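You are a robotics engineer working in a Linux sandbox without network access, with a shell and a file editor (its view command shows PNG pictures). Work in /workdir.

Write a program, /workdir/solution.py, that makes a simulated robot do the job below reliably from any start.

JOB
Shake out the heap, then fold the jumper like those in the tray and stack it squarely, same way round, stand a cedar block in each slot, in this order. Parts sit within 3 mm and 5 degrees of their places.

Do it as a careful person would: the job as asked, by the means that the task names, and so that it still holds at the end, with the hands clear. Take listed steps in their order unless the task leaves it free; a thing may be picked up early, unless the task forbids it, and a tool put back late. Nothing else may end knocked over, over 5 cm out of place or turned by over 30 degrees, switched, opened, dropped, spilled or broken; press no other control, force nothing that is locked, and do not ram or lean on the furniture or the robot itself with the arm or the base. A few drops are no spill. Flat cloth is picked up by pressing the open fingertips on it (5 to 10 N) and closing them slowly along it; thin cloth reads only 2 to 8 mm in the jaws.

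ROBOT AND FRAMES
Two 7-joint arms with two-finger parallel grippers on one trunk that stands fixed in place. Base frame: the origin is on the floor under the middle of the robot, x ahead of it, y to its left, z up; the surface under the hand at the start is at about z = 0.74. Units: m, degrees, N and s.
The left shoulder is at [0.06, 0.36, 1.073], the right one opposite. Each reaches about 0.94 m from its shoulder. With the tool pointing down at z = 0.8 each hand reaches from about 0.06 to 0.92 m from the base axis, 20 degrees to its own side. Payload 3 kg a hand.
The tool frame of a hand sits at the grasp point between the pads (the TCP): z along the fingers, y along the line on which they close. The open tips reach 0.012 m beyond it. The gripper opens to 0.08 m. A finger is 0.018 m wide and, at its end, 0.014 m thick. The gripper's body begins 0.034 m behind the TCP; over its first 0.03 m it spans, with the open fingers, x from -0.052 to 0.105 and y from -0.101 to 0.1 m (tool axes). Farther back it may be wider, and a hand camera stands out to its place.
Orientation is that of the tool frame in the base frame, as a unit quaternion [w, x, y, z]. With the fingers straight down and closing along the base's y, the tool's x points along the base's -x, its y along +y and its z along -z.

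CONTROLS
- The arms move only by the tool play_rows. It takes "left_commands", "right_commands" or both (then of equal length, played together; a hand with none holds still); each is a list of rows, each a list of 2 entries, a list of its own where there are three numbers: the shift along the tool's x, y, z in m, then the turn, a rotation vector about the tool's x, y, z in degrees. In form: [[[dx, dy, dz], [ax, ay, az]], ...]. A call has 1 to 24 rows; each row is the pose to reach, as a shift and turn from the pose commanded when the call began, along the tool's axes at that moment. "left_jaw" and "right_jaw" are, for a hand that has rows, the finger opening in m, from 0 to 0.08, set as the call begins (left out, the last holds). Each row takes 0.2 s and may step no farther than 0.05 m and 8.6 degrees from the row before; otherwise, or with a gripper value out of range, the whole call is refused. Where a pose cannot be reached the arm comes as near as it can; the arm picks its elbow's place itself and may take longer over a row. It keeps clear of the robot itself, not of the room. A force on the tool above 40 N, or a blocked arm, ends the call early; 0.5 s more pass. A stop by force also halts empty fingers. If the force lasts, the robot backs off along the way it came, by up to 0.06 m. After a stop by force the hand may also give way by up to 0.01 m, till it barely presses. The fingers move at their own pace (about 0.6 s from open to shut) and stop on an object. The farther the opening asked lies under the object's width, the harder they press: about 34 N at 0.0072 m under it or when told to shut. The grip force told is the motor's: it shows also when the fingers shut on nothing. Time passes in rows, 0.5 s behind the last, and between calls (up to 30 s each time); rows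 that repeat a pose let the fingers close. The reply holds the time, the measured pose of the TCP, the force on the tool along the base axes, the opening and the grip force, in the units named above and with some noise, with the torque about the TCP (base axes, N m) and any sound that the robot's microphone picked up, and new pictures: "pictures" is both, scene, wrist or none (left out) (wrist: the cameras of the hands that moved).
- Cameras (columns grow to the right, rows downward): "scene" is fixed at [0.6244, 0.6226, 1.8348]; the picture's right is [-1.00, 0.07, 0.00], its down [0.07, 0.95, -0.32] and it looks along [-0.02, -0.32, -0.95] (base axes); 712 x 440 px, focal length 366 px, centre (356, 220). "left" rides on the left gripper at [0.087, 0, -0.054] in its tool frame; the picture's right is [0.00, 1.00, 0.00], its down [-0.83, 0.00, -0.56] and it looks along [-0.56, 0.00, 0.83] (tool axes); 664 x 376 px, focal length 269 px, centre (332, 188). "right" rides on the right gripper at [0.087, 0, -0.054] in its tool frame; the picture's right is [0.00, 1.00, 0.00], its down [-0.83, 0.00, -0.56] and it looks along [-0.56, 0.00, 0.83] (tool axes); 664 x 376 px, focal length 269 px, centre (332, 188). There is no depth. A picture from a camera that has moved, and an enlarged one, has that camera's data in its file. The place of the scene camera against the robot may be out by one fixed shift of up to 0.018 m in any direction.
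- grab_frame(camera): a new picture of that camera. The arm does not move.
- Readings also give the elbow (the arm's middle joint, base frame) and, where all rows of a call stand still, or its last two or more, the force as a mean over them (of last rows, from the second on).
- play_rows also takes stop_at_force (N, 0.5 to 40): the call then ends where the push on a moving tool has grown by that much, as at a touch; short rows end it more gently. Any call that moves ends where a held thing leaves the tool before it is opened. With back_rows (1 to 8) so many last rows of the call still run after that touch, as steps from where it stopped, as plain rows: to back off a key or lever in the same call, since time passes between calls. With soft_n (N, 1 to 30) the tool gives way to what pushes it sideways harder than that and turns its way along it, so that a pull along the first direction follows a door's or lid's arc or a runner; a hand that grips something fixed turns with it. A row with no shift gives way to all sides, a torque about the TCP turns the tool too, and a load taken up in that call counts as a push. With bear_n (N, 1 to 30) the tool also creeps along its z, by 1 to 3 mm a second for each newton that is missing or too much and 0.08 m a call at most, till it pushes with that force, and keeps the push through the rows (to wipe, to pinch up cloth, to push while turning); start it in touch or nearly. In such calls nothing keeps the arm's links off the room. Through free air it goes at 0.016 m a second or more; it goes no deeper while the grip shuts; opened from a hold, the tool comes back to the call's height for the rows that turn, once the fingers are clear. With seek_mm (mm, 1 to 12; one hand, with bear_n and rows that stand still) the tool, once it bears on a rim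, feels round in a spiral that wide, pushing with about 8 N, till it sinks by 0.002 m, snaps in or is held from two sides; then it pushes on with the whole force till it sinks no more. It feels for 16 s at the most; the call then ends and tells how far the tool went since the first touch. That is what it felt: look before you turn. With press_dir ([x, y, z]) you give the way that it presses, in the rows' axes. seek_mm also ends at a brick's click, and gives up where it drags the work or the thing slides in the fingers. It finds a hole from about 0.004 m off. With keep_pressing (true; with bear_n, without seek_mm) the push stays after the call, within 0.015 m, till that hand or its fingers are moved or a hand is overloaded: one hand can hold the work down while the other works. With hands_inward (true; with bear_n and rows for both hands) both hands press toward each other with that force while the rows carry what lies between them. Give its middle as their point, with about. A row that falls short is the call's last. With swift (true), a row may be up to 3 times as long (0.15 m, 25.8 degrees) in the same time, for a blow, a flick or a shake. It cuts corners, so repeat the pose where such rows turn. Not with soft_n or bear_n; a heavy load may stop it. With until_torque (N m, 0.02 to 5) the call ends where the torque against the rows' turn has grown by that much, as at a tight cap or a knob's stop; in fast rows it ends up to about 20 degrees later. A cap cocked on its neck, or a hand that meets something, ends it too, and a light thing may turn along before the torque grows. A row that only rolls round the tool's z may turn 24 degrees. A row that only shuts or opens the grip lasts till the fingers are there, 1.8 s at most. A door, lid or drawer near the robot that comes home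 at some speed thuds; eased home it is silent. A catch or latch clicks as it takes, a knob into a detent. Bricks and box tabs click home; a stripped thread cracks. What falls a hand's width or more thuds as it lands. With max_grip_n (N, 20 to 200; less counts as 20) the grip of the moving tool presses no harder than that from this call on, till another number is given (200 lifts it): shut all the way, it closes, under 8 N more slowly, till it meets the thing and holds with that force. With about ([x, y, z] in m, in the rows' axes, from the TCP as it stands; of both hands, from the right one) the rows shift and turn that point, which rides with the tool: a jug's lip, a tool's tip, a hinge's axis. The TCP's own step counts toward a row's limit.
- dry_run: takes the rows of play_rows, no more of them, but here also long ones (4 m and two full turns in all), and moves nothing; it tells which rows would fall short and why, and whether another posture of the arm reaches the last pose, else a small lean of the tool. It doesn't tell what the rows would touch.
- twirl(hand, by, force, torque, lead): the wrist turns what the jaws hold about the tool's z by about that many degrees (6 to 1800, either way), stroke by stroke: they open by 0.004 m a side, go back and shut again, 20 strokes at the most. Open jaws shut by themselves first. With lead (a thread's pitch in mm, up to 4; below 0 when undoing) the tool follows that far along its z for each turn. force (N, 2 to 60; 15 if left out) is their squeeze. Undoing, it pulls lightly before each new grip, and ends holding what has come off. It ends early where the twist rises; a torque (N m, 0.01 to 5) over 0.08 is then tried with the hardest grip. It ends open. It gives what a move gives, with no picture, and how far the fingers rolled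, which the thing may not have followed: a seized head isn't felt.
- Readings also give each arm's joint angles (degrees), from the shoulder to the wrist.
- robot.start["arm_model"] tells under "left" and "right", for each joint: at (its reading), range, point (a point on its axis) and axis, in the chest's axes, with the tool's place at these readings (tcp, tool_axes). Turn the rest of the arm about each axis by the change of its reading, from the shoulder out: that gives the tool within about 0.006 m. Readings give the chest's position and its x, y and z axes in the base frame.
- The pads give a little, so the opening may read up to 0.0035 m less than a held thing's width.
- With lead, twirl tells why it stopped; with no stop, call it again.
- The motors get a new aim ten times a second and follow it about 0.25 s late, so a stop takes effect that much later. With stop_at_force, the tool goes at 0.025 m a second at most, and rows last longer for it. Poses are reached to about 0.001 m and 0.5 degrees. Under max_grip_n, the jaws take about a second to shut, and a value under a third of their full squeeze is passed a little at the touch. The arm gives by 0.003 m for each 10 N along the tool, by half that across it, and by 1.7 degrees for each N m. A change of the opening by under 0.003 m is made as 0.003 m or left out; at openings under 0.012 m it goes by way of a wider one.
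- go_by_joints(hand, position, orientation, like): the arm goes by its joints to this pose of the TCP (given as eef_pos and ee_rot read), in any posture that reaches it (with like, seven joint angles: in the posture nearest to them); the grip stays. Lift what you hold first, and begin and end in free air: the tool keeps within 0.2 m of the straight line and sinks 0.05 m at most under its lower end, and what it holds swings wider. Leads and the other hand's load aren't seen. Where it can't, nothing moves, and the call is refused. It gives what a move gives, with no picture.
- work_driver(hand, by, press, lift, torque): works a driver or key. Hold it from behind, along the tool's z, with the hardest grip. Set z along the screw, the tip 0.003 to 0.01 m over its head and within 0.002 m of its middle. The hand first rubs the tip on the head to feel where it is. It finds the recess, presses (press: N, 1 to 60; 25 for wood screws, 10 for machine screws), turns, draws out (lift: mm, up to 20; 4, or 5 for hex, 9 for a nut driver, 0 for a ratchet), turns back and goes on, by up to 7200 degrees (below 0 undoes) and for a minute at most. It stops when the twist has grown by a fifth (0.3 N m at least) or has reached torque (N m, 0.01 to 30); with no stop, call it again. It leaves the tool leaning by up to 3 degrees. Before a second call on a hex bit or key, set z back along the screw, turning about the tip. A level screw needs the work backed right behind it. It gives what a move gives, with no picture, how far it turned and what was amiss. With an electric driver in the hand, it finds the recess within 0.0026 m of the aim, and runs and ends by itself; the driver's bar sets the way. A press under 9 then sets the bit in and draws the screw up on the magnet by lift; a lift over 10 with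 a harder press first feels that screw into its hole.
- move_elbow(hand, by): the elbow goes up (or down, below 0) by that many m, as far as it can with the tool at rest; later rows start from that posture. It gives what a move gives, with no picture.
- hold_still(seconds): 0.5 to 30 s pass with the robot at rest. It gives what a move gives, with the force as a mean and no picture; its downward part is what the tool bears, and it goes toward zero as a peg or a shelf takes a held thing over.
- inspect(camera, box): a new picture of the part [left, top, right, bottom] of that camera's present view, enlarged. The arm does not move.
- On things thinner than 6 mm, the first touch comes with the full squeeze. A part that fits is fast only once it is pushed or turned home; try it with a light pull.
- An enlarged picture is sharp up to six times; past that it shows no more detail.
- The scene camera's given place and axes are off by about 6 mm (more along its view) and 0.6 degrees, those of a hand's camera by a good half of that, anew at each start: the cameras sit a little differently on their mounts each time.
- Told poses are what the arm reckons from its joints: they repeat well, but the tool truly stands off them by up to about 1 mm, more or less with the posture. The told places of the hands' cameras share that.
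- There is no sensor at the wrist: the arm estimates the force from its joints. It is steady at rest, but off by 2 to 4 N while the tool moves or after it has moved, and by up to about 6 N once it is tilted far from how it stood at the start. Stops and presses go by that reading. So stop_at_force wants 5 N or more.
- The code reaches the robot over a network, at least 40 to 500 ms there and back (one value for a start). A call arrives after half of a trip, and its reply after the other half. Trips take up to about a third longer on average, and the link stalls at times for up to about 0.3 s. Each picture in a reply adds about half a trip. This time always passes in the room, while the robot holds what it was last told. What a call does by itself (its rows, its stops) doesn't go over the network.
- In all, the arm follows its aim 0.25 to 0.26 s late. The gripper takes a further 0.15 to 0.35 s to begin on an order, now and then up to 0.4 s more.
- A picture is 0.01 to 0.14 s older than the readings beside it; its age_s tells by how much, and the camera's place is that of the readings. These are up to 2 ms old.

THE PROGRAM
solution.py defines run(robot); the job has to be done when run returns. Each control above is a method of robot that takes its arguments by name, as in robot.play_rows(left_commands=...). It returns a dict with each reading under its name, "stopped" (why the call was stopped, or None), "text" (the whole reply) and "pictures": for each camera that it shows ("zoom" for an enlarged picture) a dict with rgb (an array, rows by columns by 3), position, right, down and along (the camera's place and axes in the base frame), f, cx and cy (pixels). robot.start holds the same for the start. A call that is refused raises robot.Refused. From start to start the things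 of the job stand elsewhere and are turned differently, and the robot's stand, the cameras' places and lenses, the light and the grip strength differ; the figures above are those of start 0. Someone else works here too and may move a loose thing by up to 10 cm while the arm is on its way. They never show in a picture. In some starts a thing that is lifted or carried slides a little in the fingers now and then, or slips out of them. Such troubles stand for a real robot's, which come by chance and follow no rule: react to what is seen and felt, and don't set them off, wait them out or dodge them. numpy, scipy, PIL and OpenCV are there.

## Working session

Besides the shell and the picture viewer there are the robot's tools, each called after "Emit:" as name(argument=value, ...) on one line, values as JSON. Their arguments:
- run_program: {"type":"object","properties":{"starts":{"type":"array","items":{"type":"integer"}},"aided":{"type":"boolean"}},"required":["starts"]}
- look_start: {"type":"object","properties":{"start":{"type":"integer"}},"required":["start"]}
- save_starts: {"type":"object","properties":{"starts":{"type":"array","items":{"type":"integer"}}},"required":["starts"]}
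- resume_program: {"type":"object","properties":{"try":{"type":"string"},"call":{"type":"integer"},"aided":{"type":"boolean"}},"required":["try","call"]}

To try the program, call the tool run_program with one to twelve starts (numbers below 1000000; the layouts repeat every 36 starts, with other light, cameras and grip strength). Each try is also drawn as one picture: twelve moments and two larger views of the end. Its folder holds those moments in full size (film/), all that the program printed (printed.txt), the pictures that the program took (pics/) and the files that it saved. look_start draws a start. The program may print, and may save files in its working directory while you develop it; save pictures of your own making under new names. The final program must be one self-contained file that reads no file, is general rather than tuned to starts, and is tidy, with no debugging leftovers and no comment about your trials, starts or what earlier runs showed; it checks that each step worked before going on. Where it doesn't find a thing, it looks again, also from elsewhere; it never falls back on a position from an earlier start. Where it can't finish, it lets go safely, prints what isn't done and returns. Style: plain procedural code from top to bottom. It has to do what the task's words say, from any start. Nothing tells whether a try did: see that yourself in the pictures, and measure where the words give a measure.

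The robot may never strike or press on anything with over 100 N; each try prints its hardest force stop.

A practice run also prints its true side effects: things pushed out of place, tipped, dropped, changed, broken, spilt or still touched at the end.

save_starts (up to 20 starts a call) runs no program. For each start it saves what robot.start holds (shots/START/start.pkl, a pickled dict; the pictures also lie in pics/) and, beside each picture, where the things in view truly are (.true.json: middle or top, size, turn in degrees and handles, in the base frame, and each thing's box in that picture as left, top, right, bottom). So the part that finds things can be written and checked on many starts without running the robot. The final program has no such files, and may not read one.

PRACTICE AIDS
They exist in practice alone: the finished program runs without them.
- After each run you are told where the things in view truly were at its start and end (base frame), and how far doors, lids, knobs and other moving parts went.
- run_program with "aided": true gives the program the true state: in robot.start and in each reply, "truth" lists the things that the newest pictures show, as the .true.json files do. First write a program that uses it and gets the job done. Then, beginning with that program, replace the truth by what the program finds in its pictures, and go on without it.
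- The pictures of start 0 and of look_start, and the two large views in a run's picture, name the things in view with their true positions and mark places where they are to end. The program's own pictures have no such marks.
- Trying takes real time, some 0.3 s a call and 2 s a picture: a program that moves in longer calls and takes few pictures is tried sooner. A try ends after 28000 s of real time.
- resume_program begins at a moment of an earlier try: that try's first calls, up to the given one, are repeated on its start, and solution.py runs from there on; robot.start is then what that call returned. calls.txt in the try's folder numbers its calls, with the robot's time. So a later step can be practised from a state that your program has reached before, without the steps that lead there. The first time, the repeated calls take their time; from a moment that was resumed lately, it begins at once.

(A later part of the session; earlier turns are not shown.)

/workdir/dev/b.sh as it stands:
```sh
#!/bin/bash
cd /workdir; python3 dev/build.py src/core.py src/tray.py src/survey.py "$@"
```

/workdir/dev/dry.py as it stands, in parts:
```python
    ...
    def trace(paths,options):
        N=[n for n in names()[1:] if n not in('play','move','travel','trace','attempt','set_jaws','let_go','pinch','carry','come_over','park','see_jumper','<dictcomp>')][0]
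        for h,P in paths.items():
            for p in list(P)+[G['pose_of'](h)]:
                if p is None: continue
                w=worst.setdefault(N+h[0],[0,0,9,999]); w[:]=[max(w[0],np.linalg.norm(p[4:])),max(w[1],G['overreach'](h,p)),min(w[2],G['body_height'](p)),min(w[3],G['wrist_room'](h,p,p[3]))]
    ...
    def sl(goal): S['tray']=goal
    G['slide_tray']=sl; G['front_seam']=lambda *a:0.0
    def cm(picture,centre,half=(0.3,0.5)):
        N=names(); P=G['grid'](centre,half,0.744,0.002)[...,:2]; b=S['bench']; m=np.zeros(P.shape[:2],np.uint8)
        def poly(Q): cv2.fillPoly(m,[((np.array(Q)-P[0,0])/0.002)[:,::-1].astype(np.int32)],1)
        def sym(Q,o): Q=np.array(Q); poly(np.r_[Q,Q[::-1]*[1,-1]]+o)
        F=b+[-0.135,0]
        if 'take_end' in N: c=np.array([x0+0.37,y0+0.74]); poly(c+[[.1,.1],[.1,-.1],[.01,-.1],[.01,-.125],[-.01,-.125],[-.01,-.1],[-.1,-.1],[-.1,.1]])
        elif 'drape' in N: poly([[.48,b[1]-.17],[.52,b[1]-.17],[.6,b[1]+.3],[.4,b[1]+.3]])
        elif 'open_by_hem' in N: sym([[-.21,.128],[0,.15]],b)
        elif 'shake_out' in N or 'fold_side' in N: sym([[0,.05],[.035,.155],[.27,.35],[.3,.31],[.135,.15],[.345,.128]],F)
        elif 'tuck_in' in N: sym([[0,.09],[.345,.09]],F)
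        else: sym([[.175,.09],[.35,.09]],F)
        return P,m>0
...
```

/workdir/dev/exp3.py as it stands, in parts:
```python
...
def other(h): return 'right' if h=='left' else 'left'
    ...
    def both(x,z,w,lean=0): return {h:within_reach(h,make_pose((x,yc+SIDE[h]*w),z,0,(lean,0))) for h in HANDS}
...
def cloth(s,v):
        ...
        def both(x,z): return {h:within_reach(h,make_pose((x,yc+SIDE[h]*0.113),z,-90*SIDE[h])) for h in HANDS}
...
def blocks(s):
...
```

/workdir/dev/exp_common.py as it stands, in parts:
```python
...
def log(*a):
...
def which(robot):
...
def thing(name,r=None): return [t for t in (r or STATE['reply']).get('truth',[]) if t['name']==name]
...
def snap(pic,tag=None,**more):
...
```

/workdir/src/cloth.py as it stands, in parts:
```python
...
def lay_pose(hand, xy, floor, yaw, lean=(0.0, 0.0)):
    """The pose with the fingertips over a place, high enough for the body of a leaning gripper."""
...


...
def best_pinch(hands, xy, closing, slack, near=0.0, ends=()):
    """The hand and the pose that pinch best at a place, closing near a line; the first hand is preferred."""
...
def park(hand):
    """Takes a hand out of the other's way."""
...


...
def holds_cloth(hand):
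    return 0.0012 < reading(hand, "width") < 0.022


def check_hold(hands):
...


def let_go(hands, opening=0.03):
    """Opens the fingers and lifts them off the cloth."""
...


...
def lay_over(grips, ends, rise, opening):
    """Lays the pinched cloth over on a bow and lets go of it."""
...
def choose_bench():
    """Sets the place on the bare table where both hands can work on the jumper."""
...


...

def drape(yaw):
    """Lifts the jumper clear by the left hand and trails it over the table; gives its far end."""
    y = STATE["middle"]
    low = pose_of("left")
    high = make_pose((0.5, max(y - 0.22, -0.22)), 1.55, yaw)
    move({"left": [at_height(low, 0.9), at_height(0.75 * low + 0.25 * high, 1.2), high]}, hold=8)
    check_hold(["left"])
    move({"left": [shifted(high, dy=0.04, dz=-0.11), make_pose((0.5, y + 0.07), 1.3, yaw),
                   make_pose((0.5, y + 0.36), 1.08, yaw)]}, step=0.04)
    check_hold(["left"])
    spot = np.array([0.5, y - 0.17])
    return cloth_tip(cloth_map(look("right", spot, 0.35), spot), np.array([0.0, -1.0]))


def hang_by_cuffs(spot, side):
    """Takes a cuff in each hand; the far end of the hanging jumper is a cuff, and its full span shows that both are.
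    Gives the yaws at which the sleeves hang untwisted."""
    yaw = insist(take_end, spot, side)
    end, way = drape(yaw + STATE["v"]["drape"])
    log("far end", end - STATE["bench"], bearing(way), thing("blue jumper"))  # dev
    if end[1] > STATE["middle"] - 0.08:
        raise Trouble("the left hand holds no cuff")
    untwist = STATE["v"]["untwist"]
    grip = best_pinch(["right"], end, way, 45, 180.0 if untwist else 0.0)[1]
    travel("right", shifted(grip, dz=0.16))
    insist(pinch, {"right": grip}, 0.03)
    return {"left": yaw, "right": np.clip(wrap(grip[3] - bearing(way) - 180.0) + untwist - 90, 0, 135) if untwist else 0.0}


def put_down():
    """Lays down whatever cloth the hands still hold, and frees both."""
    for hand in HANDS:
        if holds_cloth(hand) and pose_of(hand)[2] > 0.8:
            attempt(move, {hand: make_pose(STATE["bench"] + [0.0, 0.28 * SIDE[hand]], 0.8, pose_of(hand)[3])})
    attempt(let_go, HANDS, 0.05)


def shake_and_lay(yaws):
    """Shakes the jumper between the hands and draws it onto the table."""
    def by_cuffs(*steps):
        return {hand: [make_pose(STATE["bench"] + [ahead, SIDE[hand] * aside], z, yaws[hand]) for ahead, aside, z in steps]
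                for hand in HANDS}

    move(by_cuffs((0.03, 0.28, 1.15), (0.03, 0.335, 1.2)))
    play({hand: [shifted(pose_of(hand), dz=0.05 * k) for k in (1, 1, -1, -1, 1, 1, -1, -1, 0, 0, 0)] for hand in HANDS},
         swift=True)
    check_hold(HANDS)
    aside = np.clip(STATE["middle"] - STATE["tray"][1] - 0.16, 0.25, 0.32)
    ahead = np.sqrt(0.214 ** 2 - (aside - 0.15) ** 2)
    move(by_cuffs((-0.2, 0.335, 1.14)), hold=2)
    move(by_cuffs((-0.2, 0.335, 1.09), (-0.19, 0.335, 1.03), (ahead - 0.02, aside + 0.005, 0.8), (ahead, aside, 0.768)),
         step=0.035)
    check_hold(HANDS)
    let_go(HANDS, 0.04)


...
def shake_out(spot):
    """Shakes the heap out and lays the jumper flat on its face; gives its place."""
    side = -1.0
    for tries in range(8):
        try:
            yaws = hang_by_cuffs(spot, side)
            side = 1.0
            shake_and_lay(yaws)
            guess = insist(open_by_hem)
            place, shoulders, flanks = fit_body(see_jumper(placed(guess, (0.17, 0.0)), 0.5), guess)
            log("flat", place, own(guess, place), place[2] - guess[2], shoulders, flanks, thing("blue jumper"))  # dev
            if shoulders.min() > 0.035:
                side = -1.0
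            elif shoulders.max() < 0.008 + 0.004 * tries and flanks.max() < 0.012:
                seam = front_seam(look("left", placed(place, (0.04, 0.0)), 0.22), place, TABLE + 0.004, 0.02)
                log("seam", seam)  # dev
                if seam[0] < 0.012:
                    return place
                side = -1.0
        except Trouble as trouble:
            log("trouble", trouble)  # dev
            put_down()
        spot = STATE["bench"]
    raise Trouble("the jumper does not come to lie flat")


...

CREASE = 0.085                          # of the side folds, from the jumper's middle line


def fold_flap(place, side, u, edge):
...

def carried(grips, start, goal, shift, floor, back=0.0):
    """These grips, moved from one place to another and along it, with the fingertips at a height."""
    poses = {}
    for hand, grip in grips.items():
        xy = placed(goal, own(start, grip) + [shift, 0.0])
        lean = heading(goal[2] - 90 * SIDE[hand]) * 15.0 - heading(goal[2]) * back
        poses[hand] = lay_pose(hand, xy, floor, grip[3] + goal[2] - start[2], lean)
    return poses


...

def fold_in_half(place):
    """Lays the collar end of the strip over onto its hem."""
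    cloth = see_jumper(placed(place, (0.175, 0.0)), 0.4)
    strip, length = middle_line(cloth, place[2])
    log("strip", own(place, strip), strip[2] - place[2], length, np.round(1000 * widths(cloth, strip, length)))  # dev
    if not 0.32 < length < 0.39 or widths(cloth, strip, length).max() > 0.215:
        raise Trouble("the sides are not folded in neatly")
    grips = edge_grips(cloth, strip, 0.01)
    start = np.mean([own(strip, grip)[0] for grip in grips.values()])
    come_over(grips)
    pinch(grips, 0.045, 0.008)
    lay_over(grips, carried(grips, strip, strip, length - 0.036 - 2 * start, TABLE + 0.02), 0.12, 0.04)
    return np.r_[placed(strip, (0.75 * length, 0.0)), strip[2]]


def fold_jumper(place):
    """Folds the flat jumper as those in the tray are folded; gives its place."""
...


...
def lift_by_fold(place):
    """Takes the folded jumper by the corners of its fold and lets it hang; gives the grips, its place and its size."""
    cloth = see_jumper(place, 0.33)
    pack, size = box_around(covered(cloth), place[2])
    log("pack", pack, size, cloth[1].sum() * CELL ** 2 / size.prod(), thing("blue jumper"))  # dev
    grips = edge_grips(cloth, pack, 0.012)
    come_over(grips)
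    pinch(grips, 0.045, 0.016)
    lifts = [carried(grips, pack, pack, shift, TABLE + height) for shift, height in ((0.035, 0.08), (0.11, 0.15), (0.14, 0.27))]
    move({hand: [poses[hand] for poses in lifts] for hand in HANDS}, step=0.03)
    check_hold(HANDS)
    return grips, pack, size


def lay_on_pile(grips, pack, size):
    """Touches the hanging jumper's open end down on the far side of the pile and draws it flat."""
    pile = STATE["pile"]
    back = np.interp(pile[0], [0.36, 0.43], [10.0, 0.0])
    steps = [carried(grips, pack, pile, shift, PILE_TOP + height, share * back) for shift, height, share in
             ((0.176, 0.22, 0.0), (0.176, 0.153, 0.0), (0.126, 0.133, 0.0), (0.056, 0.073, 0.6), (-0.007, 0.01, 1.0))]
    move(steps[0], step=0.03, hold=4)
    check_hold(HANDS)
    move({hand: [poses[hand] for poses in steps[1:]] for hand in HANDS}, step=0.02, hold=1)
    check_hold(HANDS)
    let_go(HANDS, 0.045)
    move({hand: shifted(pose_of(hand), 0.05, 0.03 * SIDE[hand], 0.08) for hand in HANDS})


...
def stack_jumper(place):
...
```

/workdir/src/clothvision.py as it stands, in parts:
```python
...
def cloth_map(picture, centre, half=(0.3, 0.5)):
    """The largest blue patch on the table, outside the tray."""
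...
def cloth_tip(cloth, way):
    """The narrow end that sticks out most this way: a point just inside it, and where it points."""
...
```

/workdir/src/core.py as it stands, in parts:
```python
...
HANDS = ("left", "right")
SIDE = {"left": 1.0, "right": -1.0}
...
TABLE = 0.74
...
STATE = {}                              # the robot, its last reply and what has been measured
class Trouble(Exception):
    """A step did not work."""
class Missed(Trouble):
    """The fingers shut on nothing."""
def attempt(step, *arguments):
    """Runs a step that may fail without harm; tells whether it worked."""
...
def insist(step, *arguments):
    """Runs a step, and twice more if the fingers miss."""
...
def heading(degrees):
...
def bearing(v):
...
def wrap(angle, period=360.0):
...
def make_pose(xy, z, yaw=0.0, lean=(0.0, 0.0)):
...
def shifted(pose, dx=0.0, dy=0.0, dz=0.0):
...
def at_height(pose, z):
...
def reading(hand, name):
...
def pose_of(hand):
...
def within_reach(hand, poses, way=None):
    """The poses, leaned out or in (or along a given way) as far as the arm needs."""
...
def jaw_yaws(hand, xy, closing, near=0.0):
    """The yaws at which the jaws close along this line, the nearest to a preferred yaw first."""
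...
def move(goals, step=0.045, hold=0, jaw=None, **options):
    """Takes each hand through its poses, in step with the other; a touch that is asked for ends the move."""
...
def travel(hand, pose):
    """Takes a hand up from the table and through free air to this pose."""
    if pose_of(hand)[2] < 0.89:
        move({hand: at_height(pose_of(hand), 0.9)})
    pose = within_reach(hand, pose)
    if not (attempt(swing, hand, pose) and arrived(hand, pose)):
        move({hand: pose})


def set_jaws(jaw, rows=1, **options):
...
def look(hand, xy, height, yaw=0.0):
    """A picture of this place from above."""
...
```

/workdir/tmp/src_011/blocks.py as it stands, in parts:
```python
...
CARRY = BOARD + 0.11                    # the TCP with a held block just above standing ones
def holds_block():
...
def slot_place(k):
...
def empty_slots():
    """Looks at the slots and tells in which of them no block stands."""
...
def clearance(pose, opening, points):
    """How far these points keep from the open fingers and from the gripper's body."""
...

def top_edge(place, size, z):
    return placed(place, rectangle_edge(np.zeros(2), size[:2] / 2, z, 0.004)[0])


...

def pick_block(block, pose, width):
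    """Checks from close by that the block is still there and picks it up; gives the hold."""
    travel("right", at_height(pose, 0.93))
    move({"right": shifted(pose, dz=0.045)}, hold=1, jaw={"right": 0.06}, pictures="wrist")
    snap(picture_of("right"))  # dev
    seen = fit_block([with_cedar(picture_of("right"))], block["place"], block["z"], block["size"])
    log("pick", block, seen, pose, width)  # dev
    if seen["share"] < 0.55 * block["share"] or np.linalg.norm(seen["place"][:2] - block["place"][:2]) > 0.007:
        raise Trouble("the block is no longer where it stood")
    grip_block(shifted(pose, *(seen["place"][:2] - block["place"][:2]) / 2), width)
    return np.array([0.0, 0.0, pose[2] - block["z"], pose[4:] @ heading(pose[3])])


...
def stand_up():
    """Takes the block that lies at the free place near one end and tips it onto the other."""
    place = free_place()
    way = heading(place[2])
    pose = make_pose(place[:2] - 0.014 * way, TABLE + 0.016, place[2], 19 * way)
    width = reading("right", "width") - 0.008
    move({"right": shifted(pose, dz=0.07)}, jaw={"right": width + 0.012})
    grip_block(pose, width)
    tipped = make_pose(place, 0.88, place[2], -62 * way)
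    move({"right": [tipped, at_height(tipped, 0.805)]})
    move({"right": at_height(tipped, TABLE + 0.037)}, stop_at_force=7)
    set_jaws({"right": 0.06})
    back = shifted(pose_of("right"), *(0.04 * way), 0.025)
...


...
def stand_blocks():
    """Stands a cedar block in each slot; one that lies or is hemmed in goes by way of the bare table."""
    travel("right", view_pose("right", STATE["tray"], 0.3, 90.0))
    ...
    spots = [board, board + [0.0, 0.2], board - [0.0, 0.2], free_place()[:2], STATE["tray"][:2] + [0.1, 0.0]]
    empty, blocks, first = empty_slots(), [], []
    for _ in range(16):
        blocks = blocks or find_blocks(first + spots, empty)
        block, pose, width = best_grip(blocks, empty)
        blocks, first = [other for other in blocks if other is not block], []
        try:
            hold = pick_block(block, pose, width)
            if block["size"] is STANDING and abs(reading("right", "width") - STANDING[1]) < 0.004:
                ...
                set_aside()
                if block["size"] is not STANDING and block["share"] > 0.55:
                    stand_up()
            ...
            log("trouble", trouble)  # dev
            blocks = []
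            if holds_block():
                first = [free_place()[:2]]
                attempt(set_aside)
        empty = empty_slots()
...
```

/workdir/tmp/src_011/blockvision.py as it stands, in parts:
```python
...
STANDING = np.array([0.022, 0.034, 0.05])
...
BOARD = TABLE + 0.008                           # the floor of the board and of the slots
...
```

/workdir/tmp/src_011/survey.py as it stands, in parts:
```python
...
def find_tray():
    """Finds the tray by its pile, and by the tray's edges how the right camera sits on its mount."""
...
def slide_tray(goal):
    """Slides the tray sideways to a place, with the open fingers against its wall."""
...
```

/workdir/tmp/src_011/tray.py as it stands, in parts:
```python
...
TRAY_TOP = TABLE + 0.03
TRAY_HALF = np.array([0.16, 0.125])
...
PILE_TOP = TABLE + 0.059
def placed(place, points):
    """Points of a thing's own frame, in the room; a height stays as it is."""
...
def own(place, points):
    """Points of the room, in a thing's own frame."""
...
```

```bash
cd /workdir && python3 - <<'E'
p='src/blocks.py'; t=open(p).read()
a=t.index('def top_edge'); b=t.index('def pick_block')
t=t[:a]+'''def top_face(place, size, z):
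    x, y = np.meshgrid(*[np.linspace(-side / 2, side / 2, int(side / 0.005) + 2) for side in size[:2]])
    return placed(place, np.stack([x, y, z + 0 * x], -1).reshape(-1, 3))


def best_grip(blocks, empty, failed):
    """The block that is best taken next, the pose for it, its width between the pads and the jaws' opening."""
    fixed = [top_face(slot_place(k), STANDING, BOARD + 0.05) for k in range(4) if k not in empty]
    fixed += [top_face(STATE["tray"], 2 * TRAY_HALF, TRAY_TOP), top_face(STATE["pile"], np.full(2, 0.2), 0.835)]
    choices = []
    for block in blocks:
        xy, turn, size = block["place"][:2], block["place"][2], block["size"]
        points = np.concatenate(fixed + [top_face(b["place"], b["size"], b["z"] + b["size"][2] / 2)
                                         for b in blocks if b is not block])
        points = points[np.argsort(np.linalg.norm(points[:, :2] - xy, axis=1))[:1500]]
        lying = 0.0 if size is STANDING else 0.006
        for width, closing, handicap in ((size[1], turn + 90, lying), (size[0], turn, lying + 0.009)):
            for yaw in jaw_yaws("right", xy, heading(closing)):
                for depth, gap in ((0.005, 0.012), (0.005, 0.007), (-0.002, 0.012), (-0.002, 0.007)):
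                    pose = within_reach("right", make_pose(xy, block["z"] + size[2] / 2 - depth, yaw))
                    room = min(clearance(pose, width + gap, points), 0.005)
                    score = room - 6 * max(0.002 - room, 0.0) - handicap + 0.3 * depth + 0.6 * gap
                    score -= 5e-6 * abs(yaw - 150) + 2e-4 * np.linalg.norm(pose[4:])
                    score -= sum(0.012 + 0.006 * (abs(old[2] - pose[2]) < 0.004) for old in failed
                                 if np.linalg.norm(old[:2] - xy) < 0.01 and abs(wrap(old[3] - yaw, 180.0)) < 30)
                    choices.append((score, block, pose, width, width + gap))
    return max(choices, key=lambda choice: choice[0])[1:]


def grip_block(pose, opening):
    """Comes down on a block from just above it, shuts on it and lifts it."""
    move({"right": shifted(pose, dz=0.027)}, jaw={"right": opening}, hold=1)
    if move({"right": pose}, stop_at_force=8)["stopped"]:
        if pose_of("right")[2] > pose[2] + 0.009:
            raise Missed("a finger met something beside the block")
        move({"right": shifted(pose_of("right"), dz=0.002)})
    set_jaws({"right": 0.0}, max_grip_n=35)
    if not holds_block():
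        raise Missed("the block is not between the pads")
    move({"right": at_height(pose, max(CARRY, pose[2] + 0.03))}, step=0.03)


'''+t[b:]
t=t.replace("def pick_block(block, pose, width):","def pick_block(block, pose, opening):").replace('log("pick", block, seen, pose, width)','log("pick", block, seen, pose, opening)')
t=t.replace('''/ 2), width)
    return np.array([0.0, 0.0, pose[2]''','''/ 2), opening)
    return np.array([0.0, 0.0, pose[2]''')
t=t.replace('''    width = reading("right", "width") - 0.008
    move({"right": shifted(pose, dz=0.07)}, jaw={"right": width + 0.012})
    grip_block(pose, width)
''','''    opening = reading("right", "width") + 0.004
    move({"right": shifted(pose, dz=0.07)})
    grip_block(pose, opening)
''')
t=t.replace('''    empty, blocks, first = empty_slots(), [], []
''','''    empty, blocks, first, failed = empty_slots(), [], [], []
''').replace("block, pose, width = best_grip(blocks, empty)","block, pose, width, opening = best_grip(blocks, empty, failed)").replace("hold = pick_block(block, pose, width)","hold = pick_block(block, pose, opening)")
t=t.replace('''if block["size"] is not STANDING and block["share"] > 0.55:''','''if block["size"] is not STANDING and width == block["size"][1] and block["share"] > 0.55:''')
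t=t.replace('''            blocks = []
            if holds_block():''','''            blocks = []
            if isinstance(trouble, Missed):
                failed.append(pose)
            if holds_block():''')
open(p,'w').write(t)

p='src/core.py'; t=open(p).read()
t=t.replace('''    if pose_of(hand)[2] < 0.89:
        move({hand: at_height(pose_of(hand), 0.9)})
    pose = within''','''    if pose_of(hand)[2] < 0.895:
        move({hand: at_height(pose_of(hand), 0.92)})
    pose = within''')
open(p,'w').write(t)

p='src/cloth.py'; t=open(p).read()
t=t.replace("return 0.0012 < reading","return 0.0009 < reading")
a=t.index('def drape'); b=t.index('def shake_and_lay')
t=t[:a]+'''def drape(yaw):
    """Lifts the jumper clear by the left hand and trails it over the table; gives its far end, which is a cuff.
    If the jumper spans its full width, the left hand holds the other."""
    y = STATE["middle"]
    low = pose_of("left")
    high = make_pose((0.5, max(y - 0.22, -0.22)), 1.55, yaw)
    move({"left": [at_height(low, 0.9), at_height(0.75 * low + 0.25 * high, 1.2), high]}, hold=8)
    check_hold(["left"])
    move({"left": [shifted(high, dy=0.04, dz=-0.11), make_pose((0.5, y + 0.07), 1.3, yaw),
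                   make_pose((0.5, y + 0.36), 1.08, yaw)]}, step=0.04)
    check_hold(["left"])
    spot = np.array([0.5, y - 0.17])
    end, way = cloth_tip(cloth_map(look("right", spot, 0.35), spot), np.array([0.0, -1.0]))
    log("far end", end - STATE["bench"], bearing(way), thing("blue jumper"))  # dev
    if end[1] > y - 0.08:
        raise Trouble("the left hand holds no cuff")
    return end, way


def take_cuff(end, way):
    """Pinches the trailing cuff with the right hand; gives the yaw at which its sleeve hangs untwisted."""
    untwist = STATE["v"]["untwist"]
    grip = best_pinch(["right"], end, way, 45, 180.0 if untwist else 0.0)[1]
    travel("right", shifted(grip, dz=0.16))
    insist(pinch, {"right": grip}, 0.03)
    return np.clip(wrap(grip[3] - bearing(way) - 180.0) + untwist - 90, 0, 135) if untwist else 0.0


def put_down():
    """Lays whatever cloth the hands still hold down on the bench, and frees both."""
    holding = [hand for hand in HANDS if holds_cloth(hand) and pose_of(hand)[2] > 0.8]
    aside = 0.25 if len(holding) < 2 else min((pose_of("left")[1] - pose_of("right")[1]) / 2, 0.25)
    paths = {}
    for hand in HANDS:
        pose = pose_of(hand)
        end = np.r_[STATE["bench"] + [0.0, aside * SIDE[hand]], 0.8, pose[3:]]
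        if hand in holding:
            paths[hand] = [at_height(pose, max(pose[2], 1.15)), at_height(end, 1.15), end]
        elif attempt(let_go, [hand], 0.05):
            attempt(park, hand)
    if holding:
        attempt(move, paths)
        attempt(let_go, holding, 0.05)


'''+t[b:]
t=t.replace('''            yaws = hang_by_cuffs(spot, side)
            side = 1.0
            shake_and_lay(yaws)
''','''            yaw = insist(take_end, spot, side)
            spot, side = STATE["bench"], -1.0
            cuff = drape(yaw + STATE["v"]["drape"])
            side = 1.0
            shake_and_lay({"left": yaw, "right": take_cuff(*cuff)})
''').replace('''            put_down()
        spot = STATE["bench"]
''','''            put_down()
''').replace("for tries in range(8):",'for tries in range(STATE["v"]["tries"]):')
a=t.index('def carried'); b=t.index('def fold_in_half')
t=t[:a]+'''def carried(hand, grip, start, goal, shift, floor, back=0.0):
    """A grip on folded cloth, moved from one place to another and along it, with the fingertips at a height."""
    lean = heading(goal[2] - 90 * SIDE[hand]) * 15.0 - heading(goal[2]) * back
    return lay_pose(hand, placed(goal, own(start, grip) + [shift, 0.0]), floor, grip[3] + goal[2] - start[2], lean)


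'''+t[b:]
t=t.replace('''CREASE = 0.085                          # of the side folds, from the jumper's middle line
''','''CREASE = 0.085                          # of the side folds, from the jumper's middle line
APART = 0.064                           # of the two hands on folded cloth, from its middle line
''')
t=t.replace('''    start = np.mean([own(strip, grip)[0] for grip in grips.values()])
''','''    ends = {hand: carried(hand, grip, strip, strip, length - 0.036 - 2 * own(strip, grip)[0], TABLE + 0.02)
            for hand, grip in grips.items()}
''').replace("lay_over(grips, carried(grips, strip, strip, length - 0.036 - 2 * start, TABLE + 0.02), 0.12, 0.04)","lay_over(grips, ends, 0.12, 0.04)")
t=t.replace('''    lifts = [carried(grips, pack, pack, shift, TABLE + height) for shift, height in ((0.035, 0.08), (0.11, 0.15), (0.14, 0.27))]
    move({hand: [poses[hand] for poses in lifts] for hand in HANDS}, step=0.03)
''','''    move({hand: [carried(hand, grip, pack, pack, shift, TABLE + height) for shift, height in
                 ((0.035, 0.08), (0.11, 0.15), (0.14, 0.27))] for hand, grip in grips.items()}, step=0.03)
''')
a=t.index('    steps = [carried(grips, pack, pile'); b=t.index('    check_hold(HANDS)\n    let_go(HANDS, 0.045)')
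t=t[:a]+'''    steps = ((0.176, 0.22, 0.0), (0.176, 0.153, 0.0), (0.126, 0.133, 0.0), (0.056, 0.073, 0.6), (-0.007, 0.01, 1.0))
    paths = {hand: [carried(hand, grip, pack, pile, shift, PILE_TOP + height, share * back) for shift, height, share in steps]
             for hand, grip in grips.items()}
    move({hand: path[0] for hand, path in paths.items()}, step=0.03, hold=4)
    check_hold(HANDS)
    move({hand: path[1:] for hand, path in paths.items()}, step=0.02, hold=1)
'''+t[b:]
open(p,'w').write(t)
E
cat > dev/exp9.py <<'E'
def var(drape,untwist,flap,sleeve): return dict(drape=drape,untwist=untwist,flap=flap,sleeve=sleeve,tries=3)
VAR={0:var(-25,0,0.115,0),34:var(-45,80,0.115,80),21:var(-25,80,0.09,80),28:var(-25,0,0.115,80),13:var(-25,80,0.115,0),2:var(-45,0,0.09,0),
     17:var(-25,80,0.115,80),1:var(0,80,0.09,80),15:var(-45,0,0.09,80),22:var(-45,80,0.115,0),9:var(0,80,0.115,80),30:var(-25,0,0.09,80)}
def run(robot):
    STATE.update(robot=robot,reply=robot.start,yaw={'left':0.0,'right':0.0},mount={h:np.zeros(6) for h in HANDS}); t0=time.time()
    V=STATE['v']=VAR[which(robot)]
    try:
        find_tray(); STATE['home']=STATE['tray'].copy(); choose_bench(); log('bench',STATE['bench'],V)
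        stack_jumper(fold_jumper(shake_out(STATE['home'][:2]+[0.3,0.74])))
        snap(look('right',STATE['pile'][:2]+[0.03,0],0.25),'end'); snap(look('right',STATE['pile'],0.25,90),'end2')
        log('real',int(time.time()-t0))
        if which(robot) in (1,30,0): stand_blocks(); slide_tray(STATE['home'])
        park('right')
    except Exception:
        import traceback; print(traceback.format_exc()[-300:])
    print('t',STATE['reply']['t'],'real',int(time.time()-t0))
E
python3 - <<'E'
p='/workdir/dev/dry.py'; t=open(p).read()
t=t.replace("G['front_seam']=lambda *a:0.0","G['front_seam']=lambda *a:(0.0,0); G['overhang']=lambda:np.zeros(4)")
t=t.replace("elif 'shake_out' in N or 'fold_side' in N: sym([[0,.05],[.035,.155],[.27,.35],[.3,.31],[.135,.15],[.345,.128]],F)","""elif 'shake_out' in N: sym([[0,.045],[.045,.15],[.27,.35],[.3,.31],[.155,.149],[.25,.143],[.353,.124]],F+[-0.001,0])
        elif 'fold_side' in N:
            S['n']=S.get('n',0)+1
            if S['n']%2: sym([[0,.045],[.03,.09],[.17,.27],[.2,.25],[.15,.09],[.353,.12]],F)
            else: sym([[0,.09],[.353,.09]],F)""").replace("elif 'tuck_in' in N: sym([[0,.09],[.345,.09]],F)","elif 'tuck_in' in N or 'fold_in_half' in N: sym([[0,.09],[.353,.09]],F)")
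t=t.replace("'see_jumper','<dictcomp>')","'see_jumper','<dictcomp>','swing','insist','lay_over')")
open(p,'w').write(t)
E
dev/b.sh src/clothvision.py src/cloth.py src/blockvision.py src/blocks.py dev/exp_common.py dev/exp9.py && python3 dev/lint.py && python3 dev/dry.py 0 34 21 28 13 2 17 1 15 22 9 30
```

```text
unused ['json', 'minimize', 'rep']
== 0 0.432 -0.06
t 326.6999999999995 real 1
   137 calls; lookl:24/0/145/52 drapel:29/0/104/44 lookr:24/0/175/71 open_by_hemr:24/0/12/81 open_by_heml:30/0/27/52 shake_outr:23/0/97/88 fold_flapl:23/0/54/95 fold_in_halfr:30/0/11/142 lift_by_foldr:30/0/40/88 lay_on_piler:29/0/83/146
== 34 0.432 -0.16
t 330.49999999999943 real 1
   137 calls; lookl:24/0/145/53 drapel:32/0/105/37 lookr:24/0/175/75 open_by_heml:45/0/10/114 fold_flapl:23/0/54/89 lift_by_foldr:22/0/40/96
== 21 0.382 -0.71
t 336.99999999999943 real 1
   138 calls; lookl:24/0/140/25 drapel:66/0/72/88 lookr:24/0/175/98 fold_flapl:23/0/54/62 lay_on_piler:22/0/69/89
== 28 0.382 -0.51
t 329.2999999999995 real 1
   137 calls; lookl:24/0/145/33 drapel:60/0/105/24 lookr:24/0/175/95 fold_flapl:23/0/46/71 lay_on_piler:22/0/69/89
== 13 0.532 -0.36
t 329.4999999999995 real 1
   137 calls; lookl:24/0/145/88 take_endl:38/0/24/65 drapel:43/0/69/54 lookr:24/0/175/83 fold_flapl:23/0/54/82 lay_on_pilel:25/0/86/132
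== 2 0.432 -0.46
t 328.49999999999943 real 0
   137 calls; lookl:24/0/145/82 drapel:52/0/105/29 lookr:24/0/175/90 fold_flapl:23/0/54/72 lay_on_pilel:32/0/83/138
== 17 0.482 -0.31
t 330.2999999999995 real 1
   137 calls; lookl:24/0/145/43 drapel:43/0/84/55 lookr:24/0/175/83 fold_flapl:23/0/54/80
== 1 0.482 -0.41
t 330.49999999999943 real 1
   137 calls; lookl:24/0/145/41 drapel:46/0/74/63 lookr:24/0/175/86 fold_flapl:23/0/54/76 lay_on_pilel:28/0/86/135
== 15 0.432 -0.26
t 330.09999999999945 real 1
   137 calls; lookl:24/0/145/45 drapel:41/0/105/29 lookr:24/0/175/82 open_by_heml:25/0/33/123 fold_flapl:23/0/54/80
== 22 0.482 -0.36
t 329.09999999999945 real 1
   137 calls; lookl:24/0/145/91 drapel:43/0/85/66 lookr:24/0/175/83 fold_flapl:23/0/54/80
== 9 0.432 -0.36
t 330.49999999999943 real 1
   137 calls; lookl:24/0/145/43 drapel:43/0/104/21 lookr:24/0/175/83 fold_flapl:23/0/54/80
== 30 0.432 -0.56
t 337.1999999999994 real 0
   138 calls; lookl:24/0/145/30 drapel:66/0/82/76 lookr:24/0/175/100 fold_flapl:23/0/54/66
```

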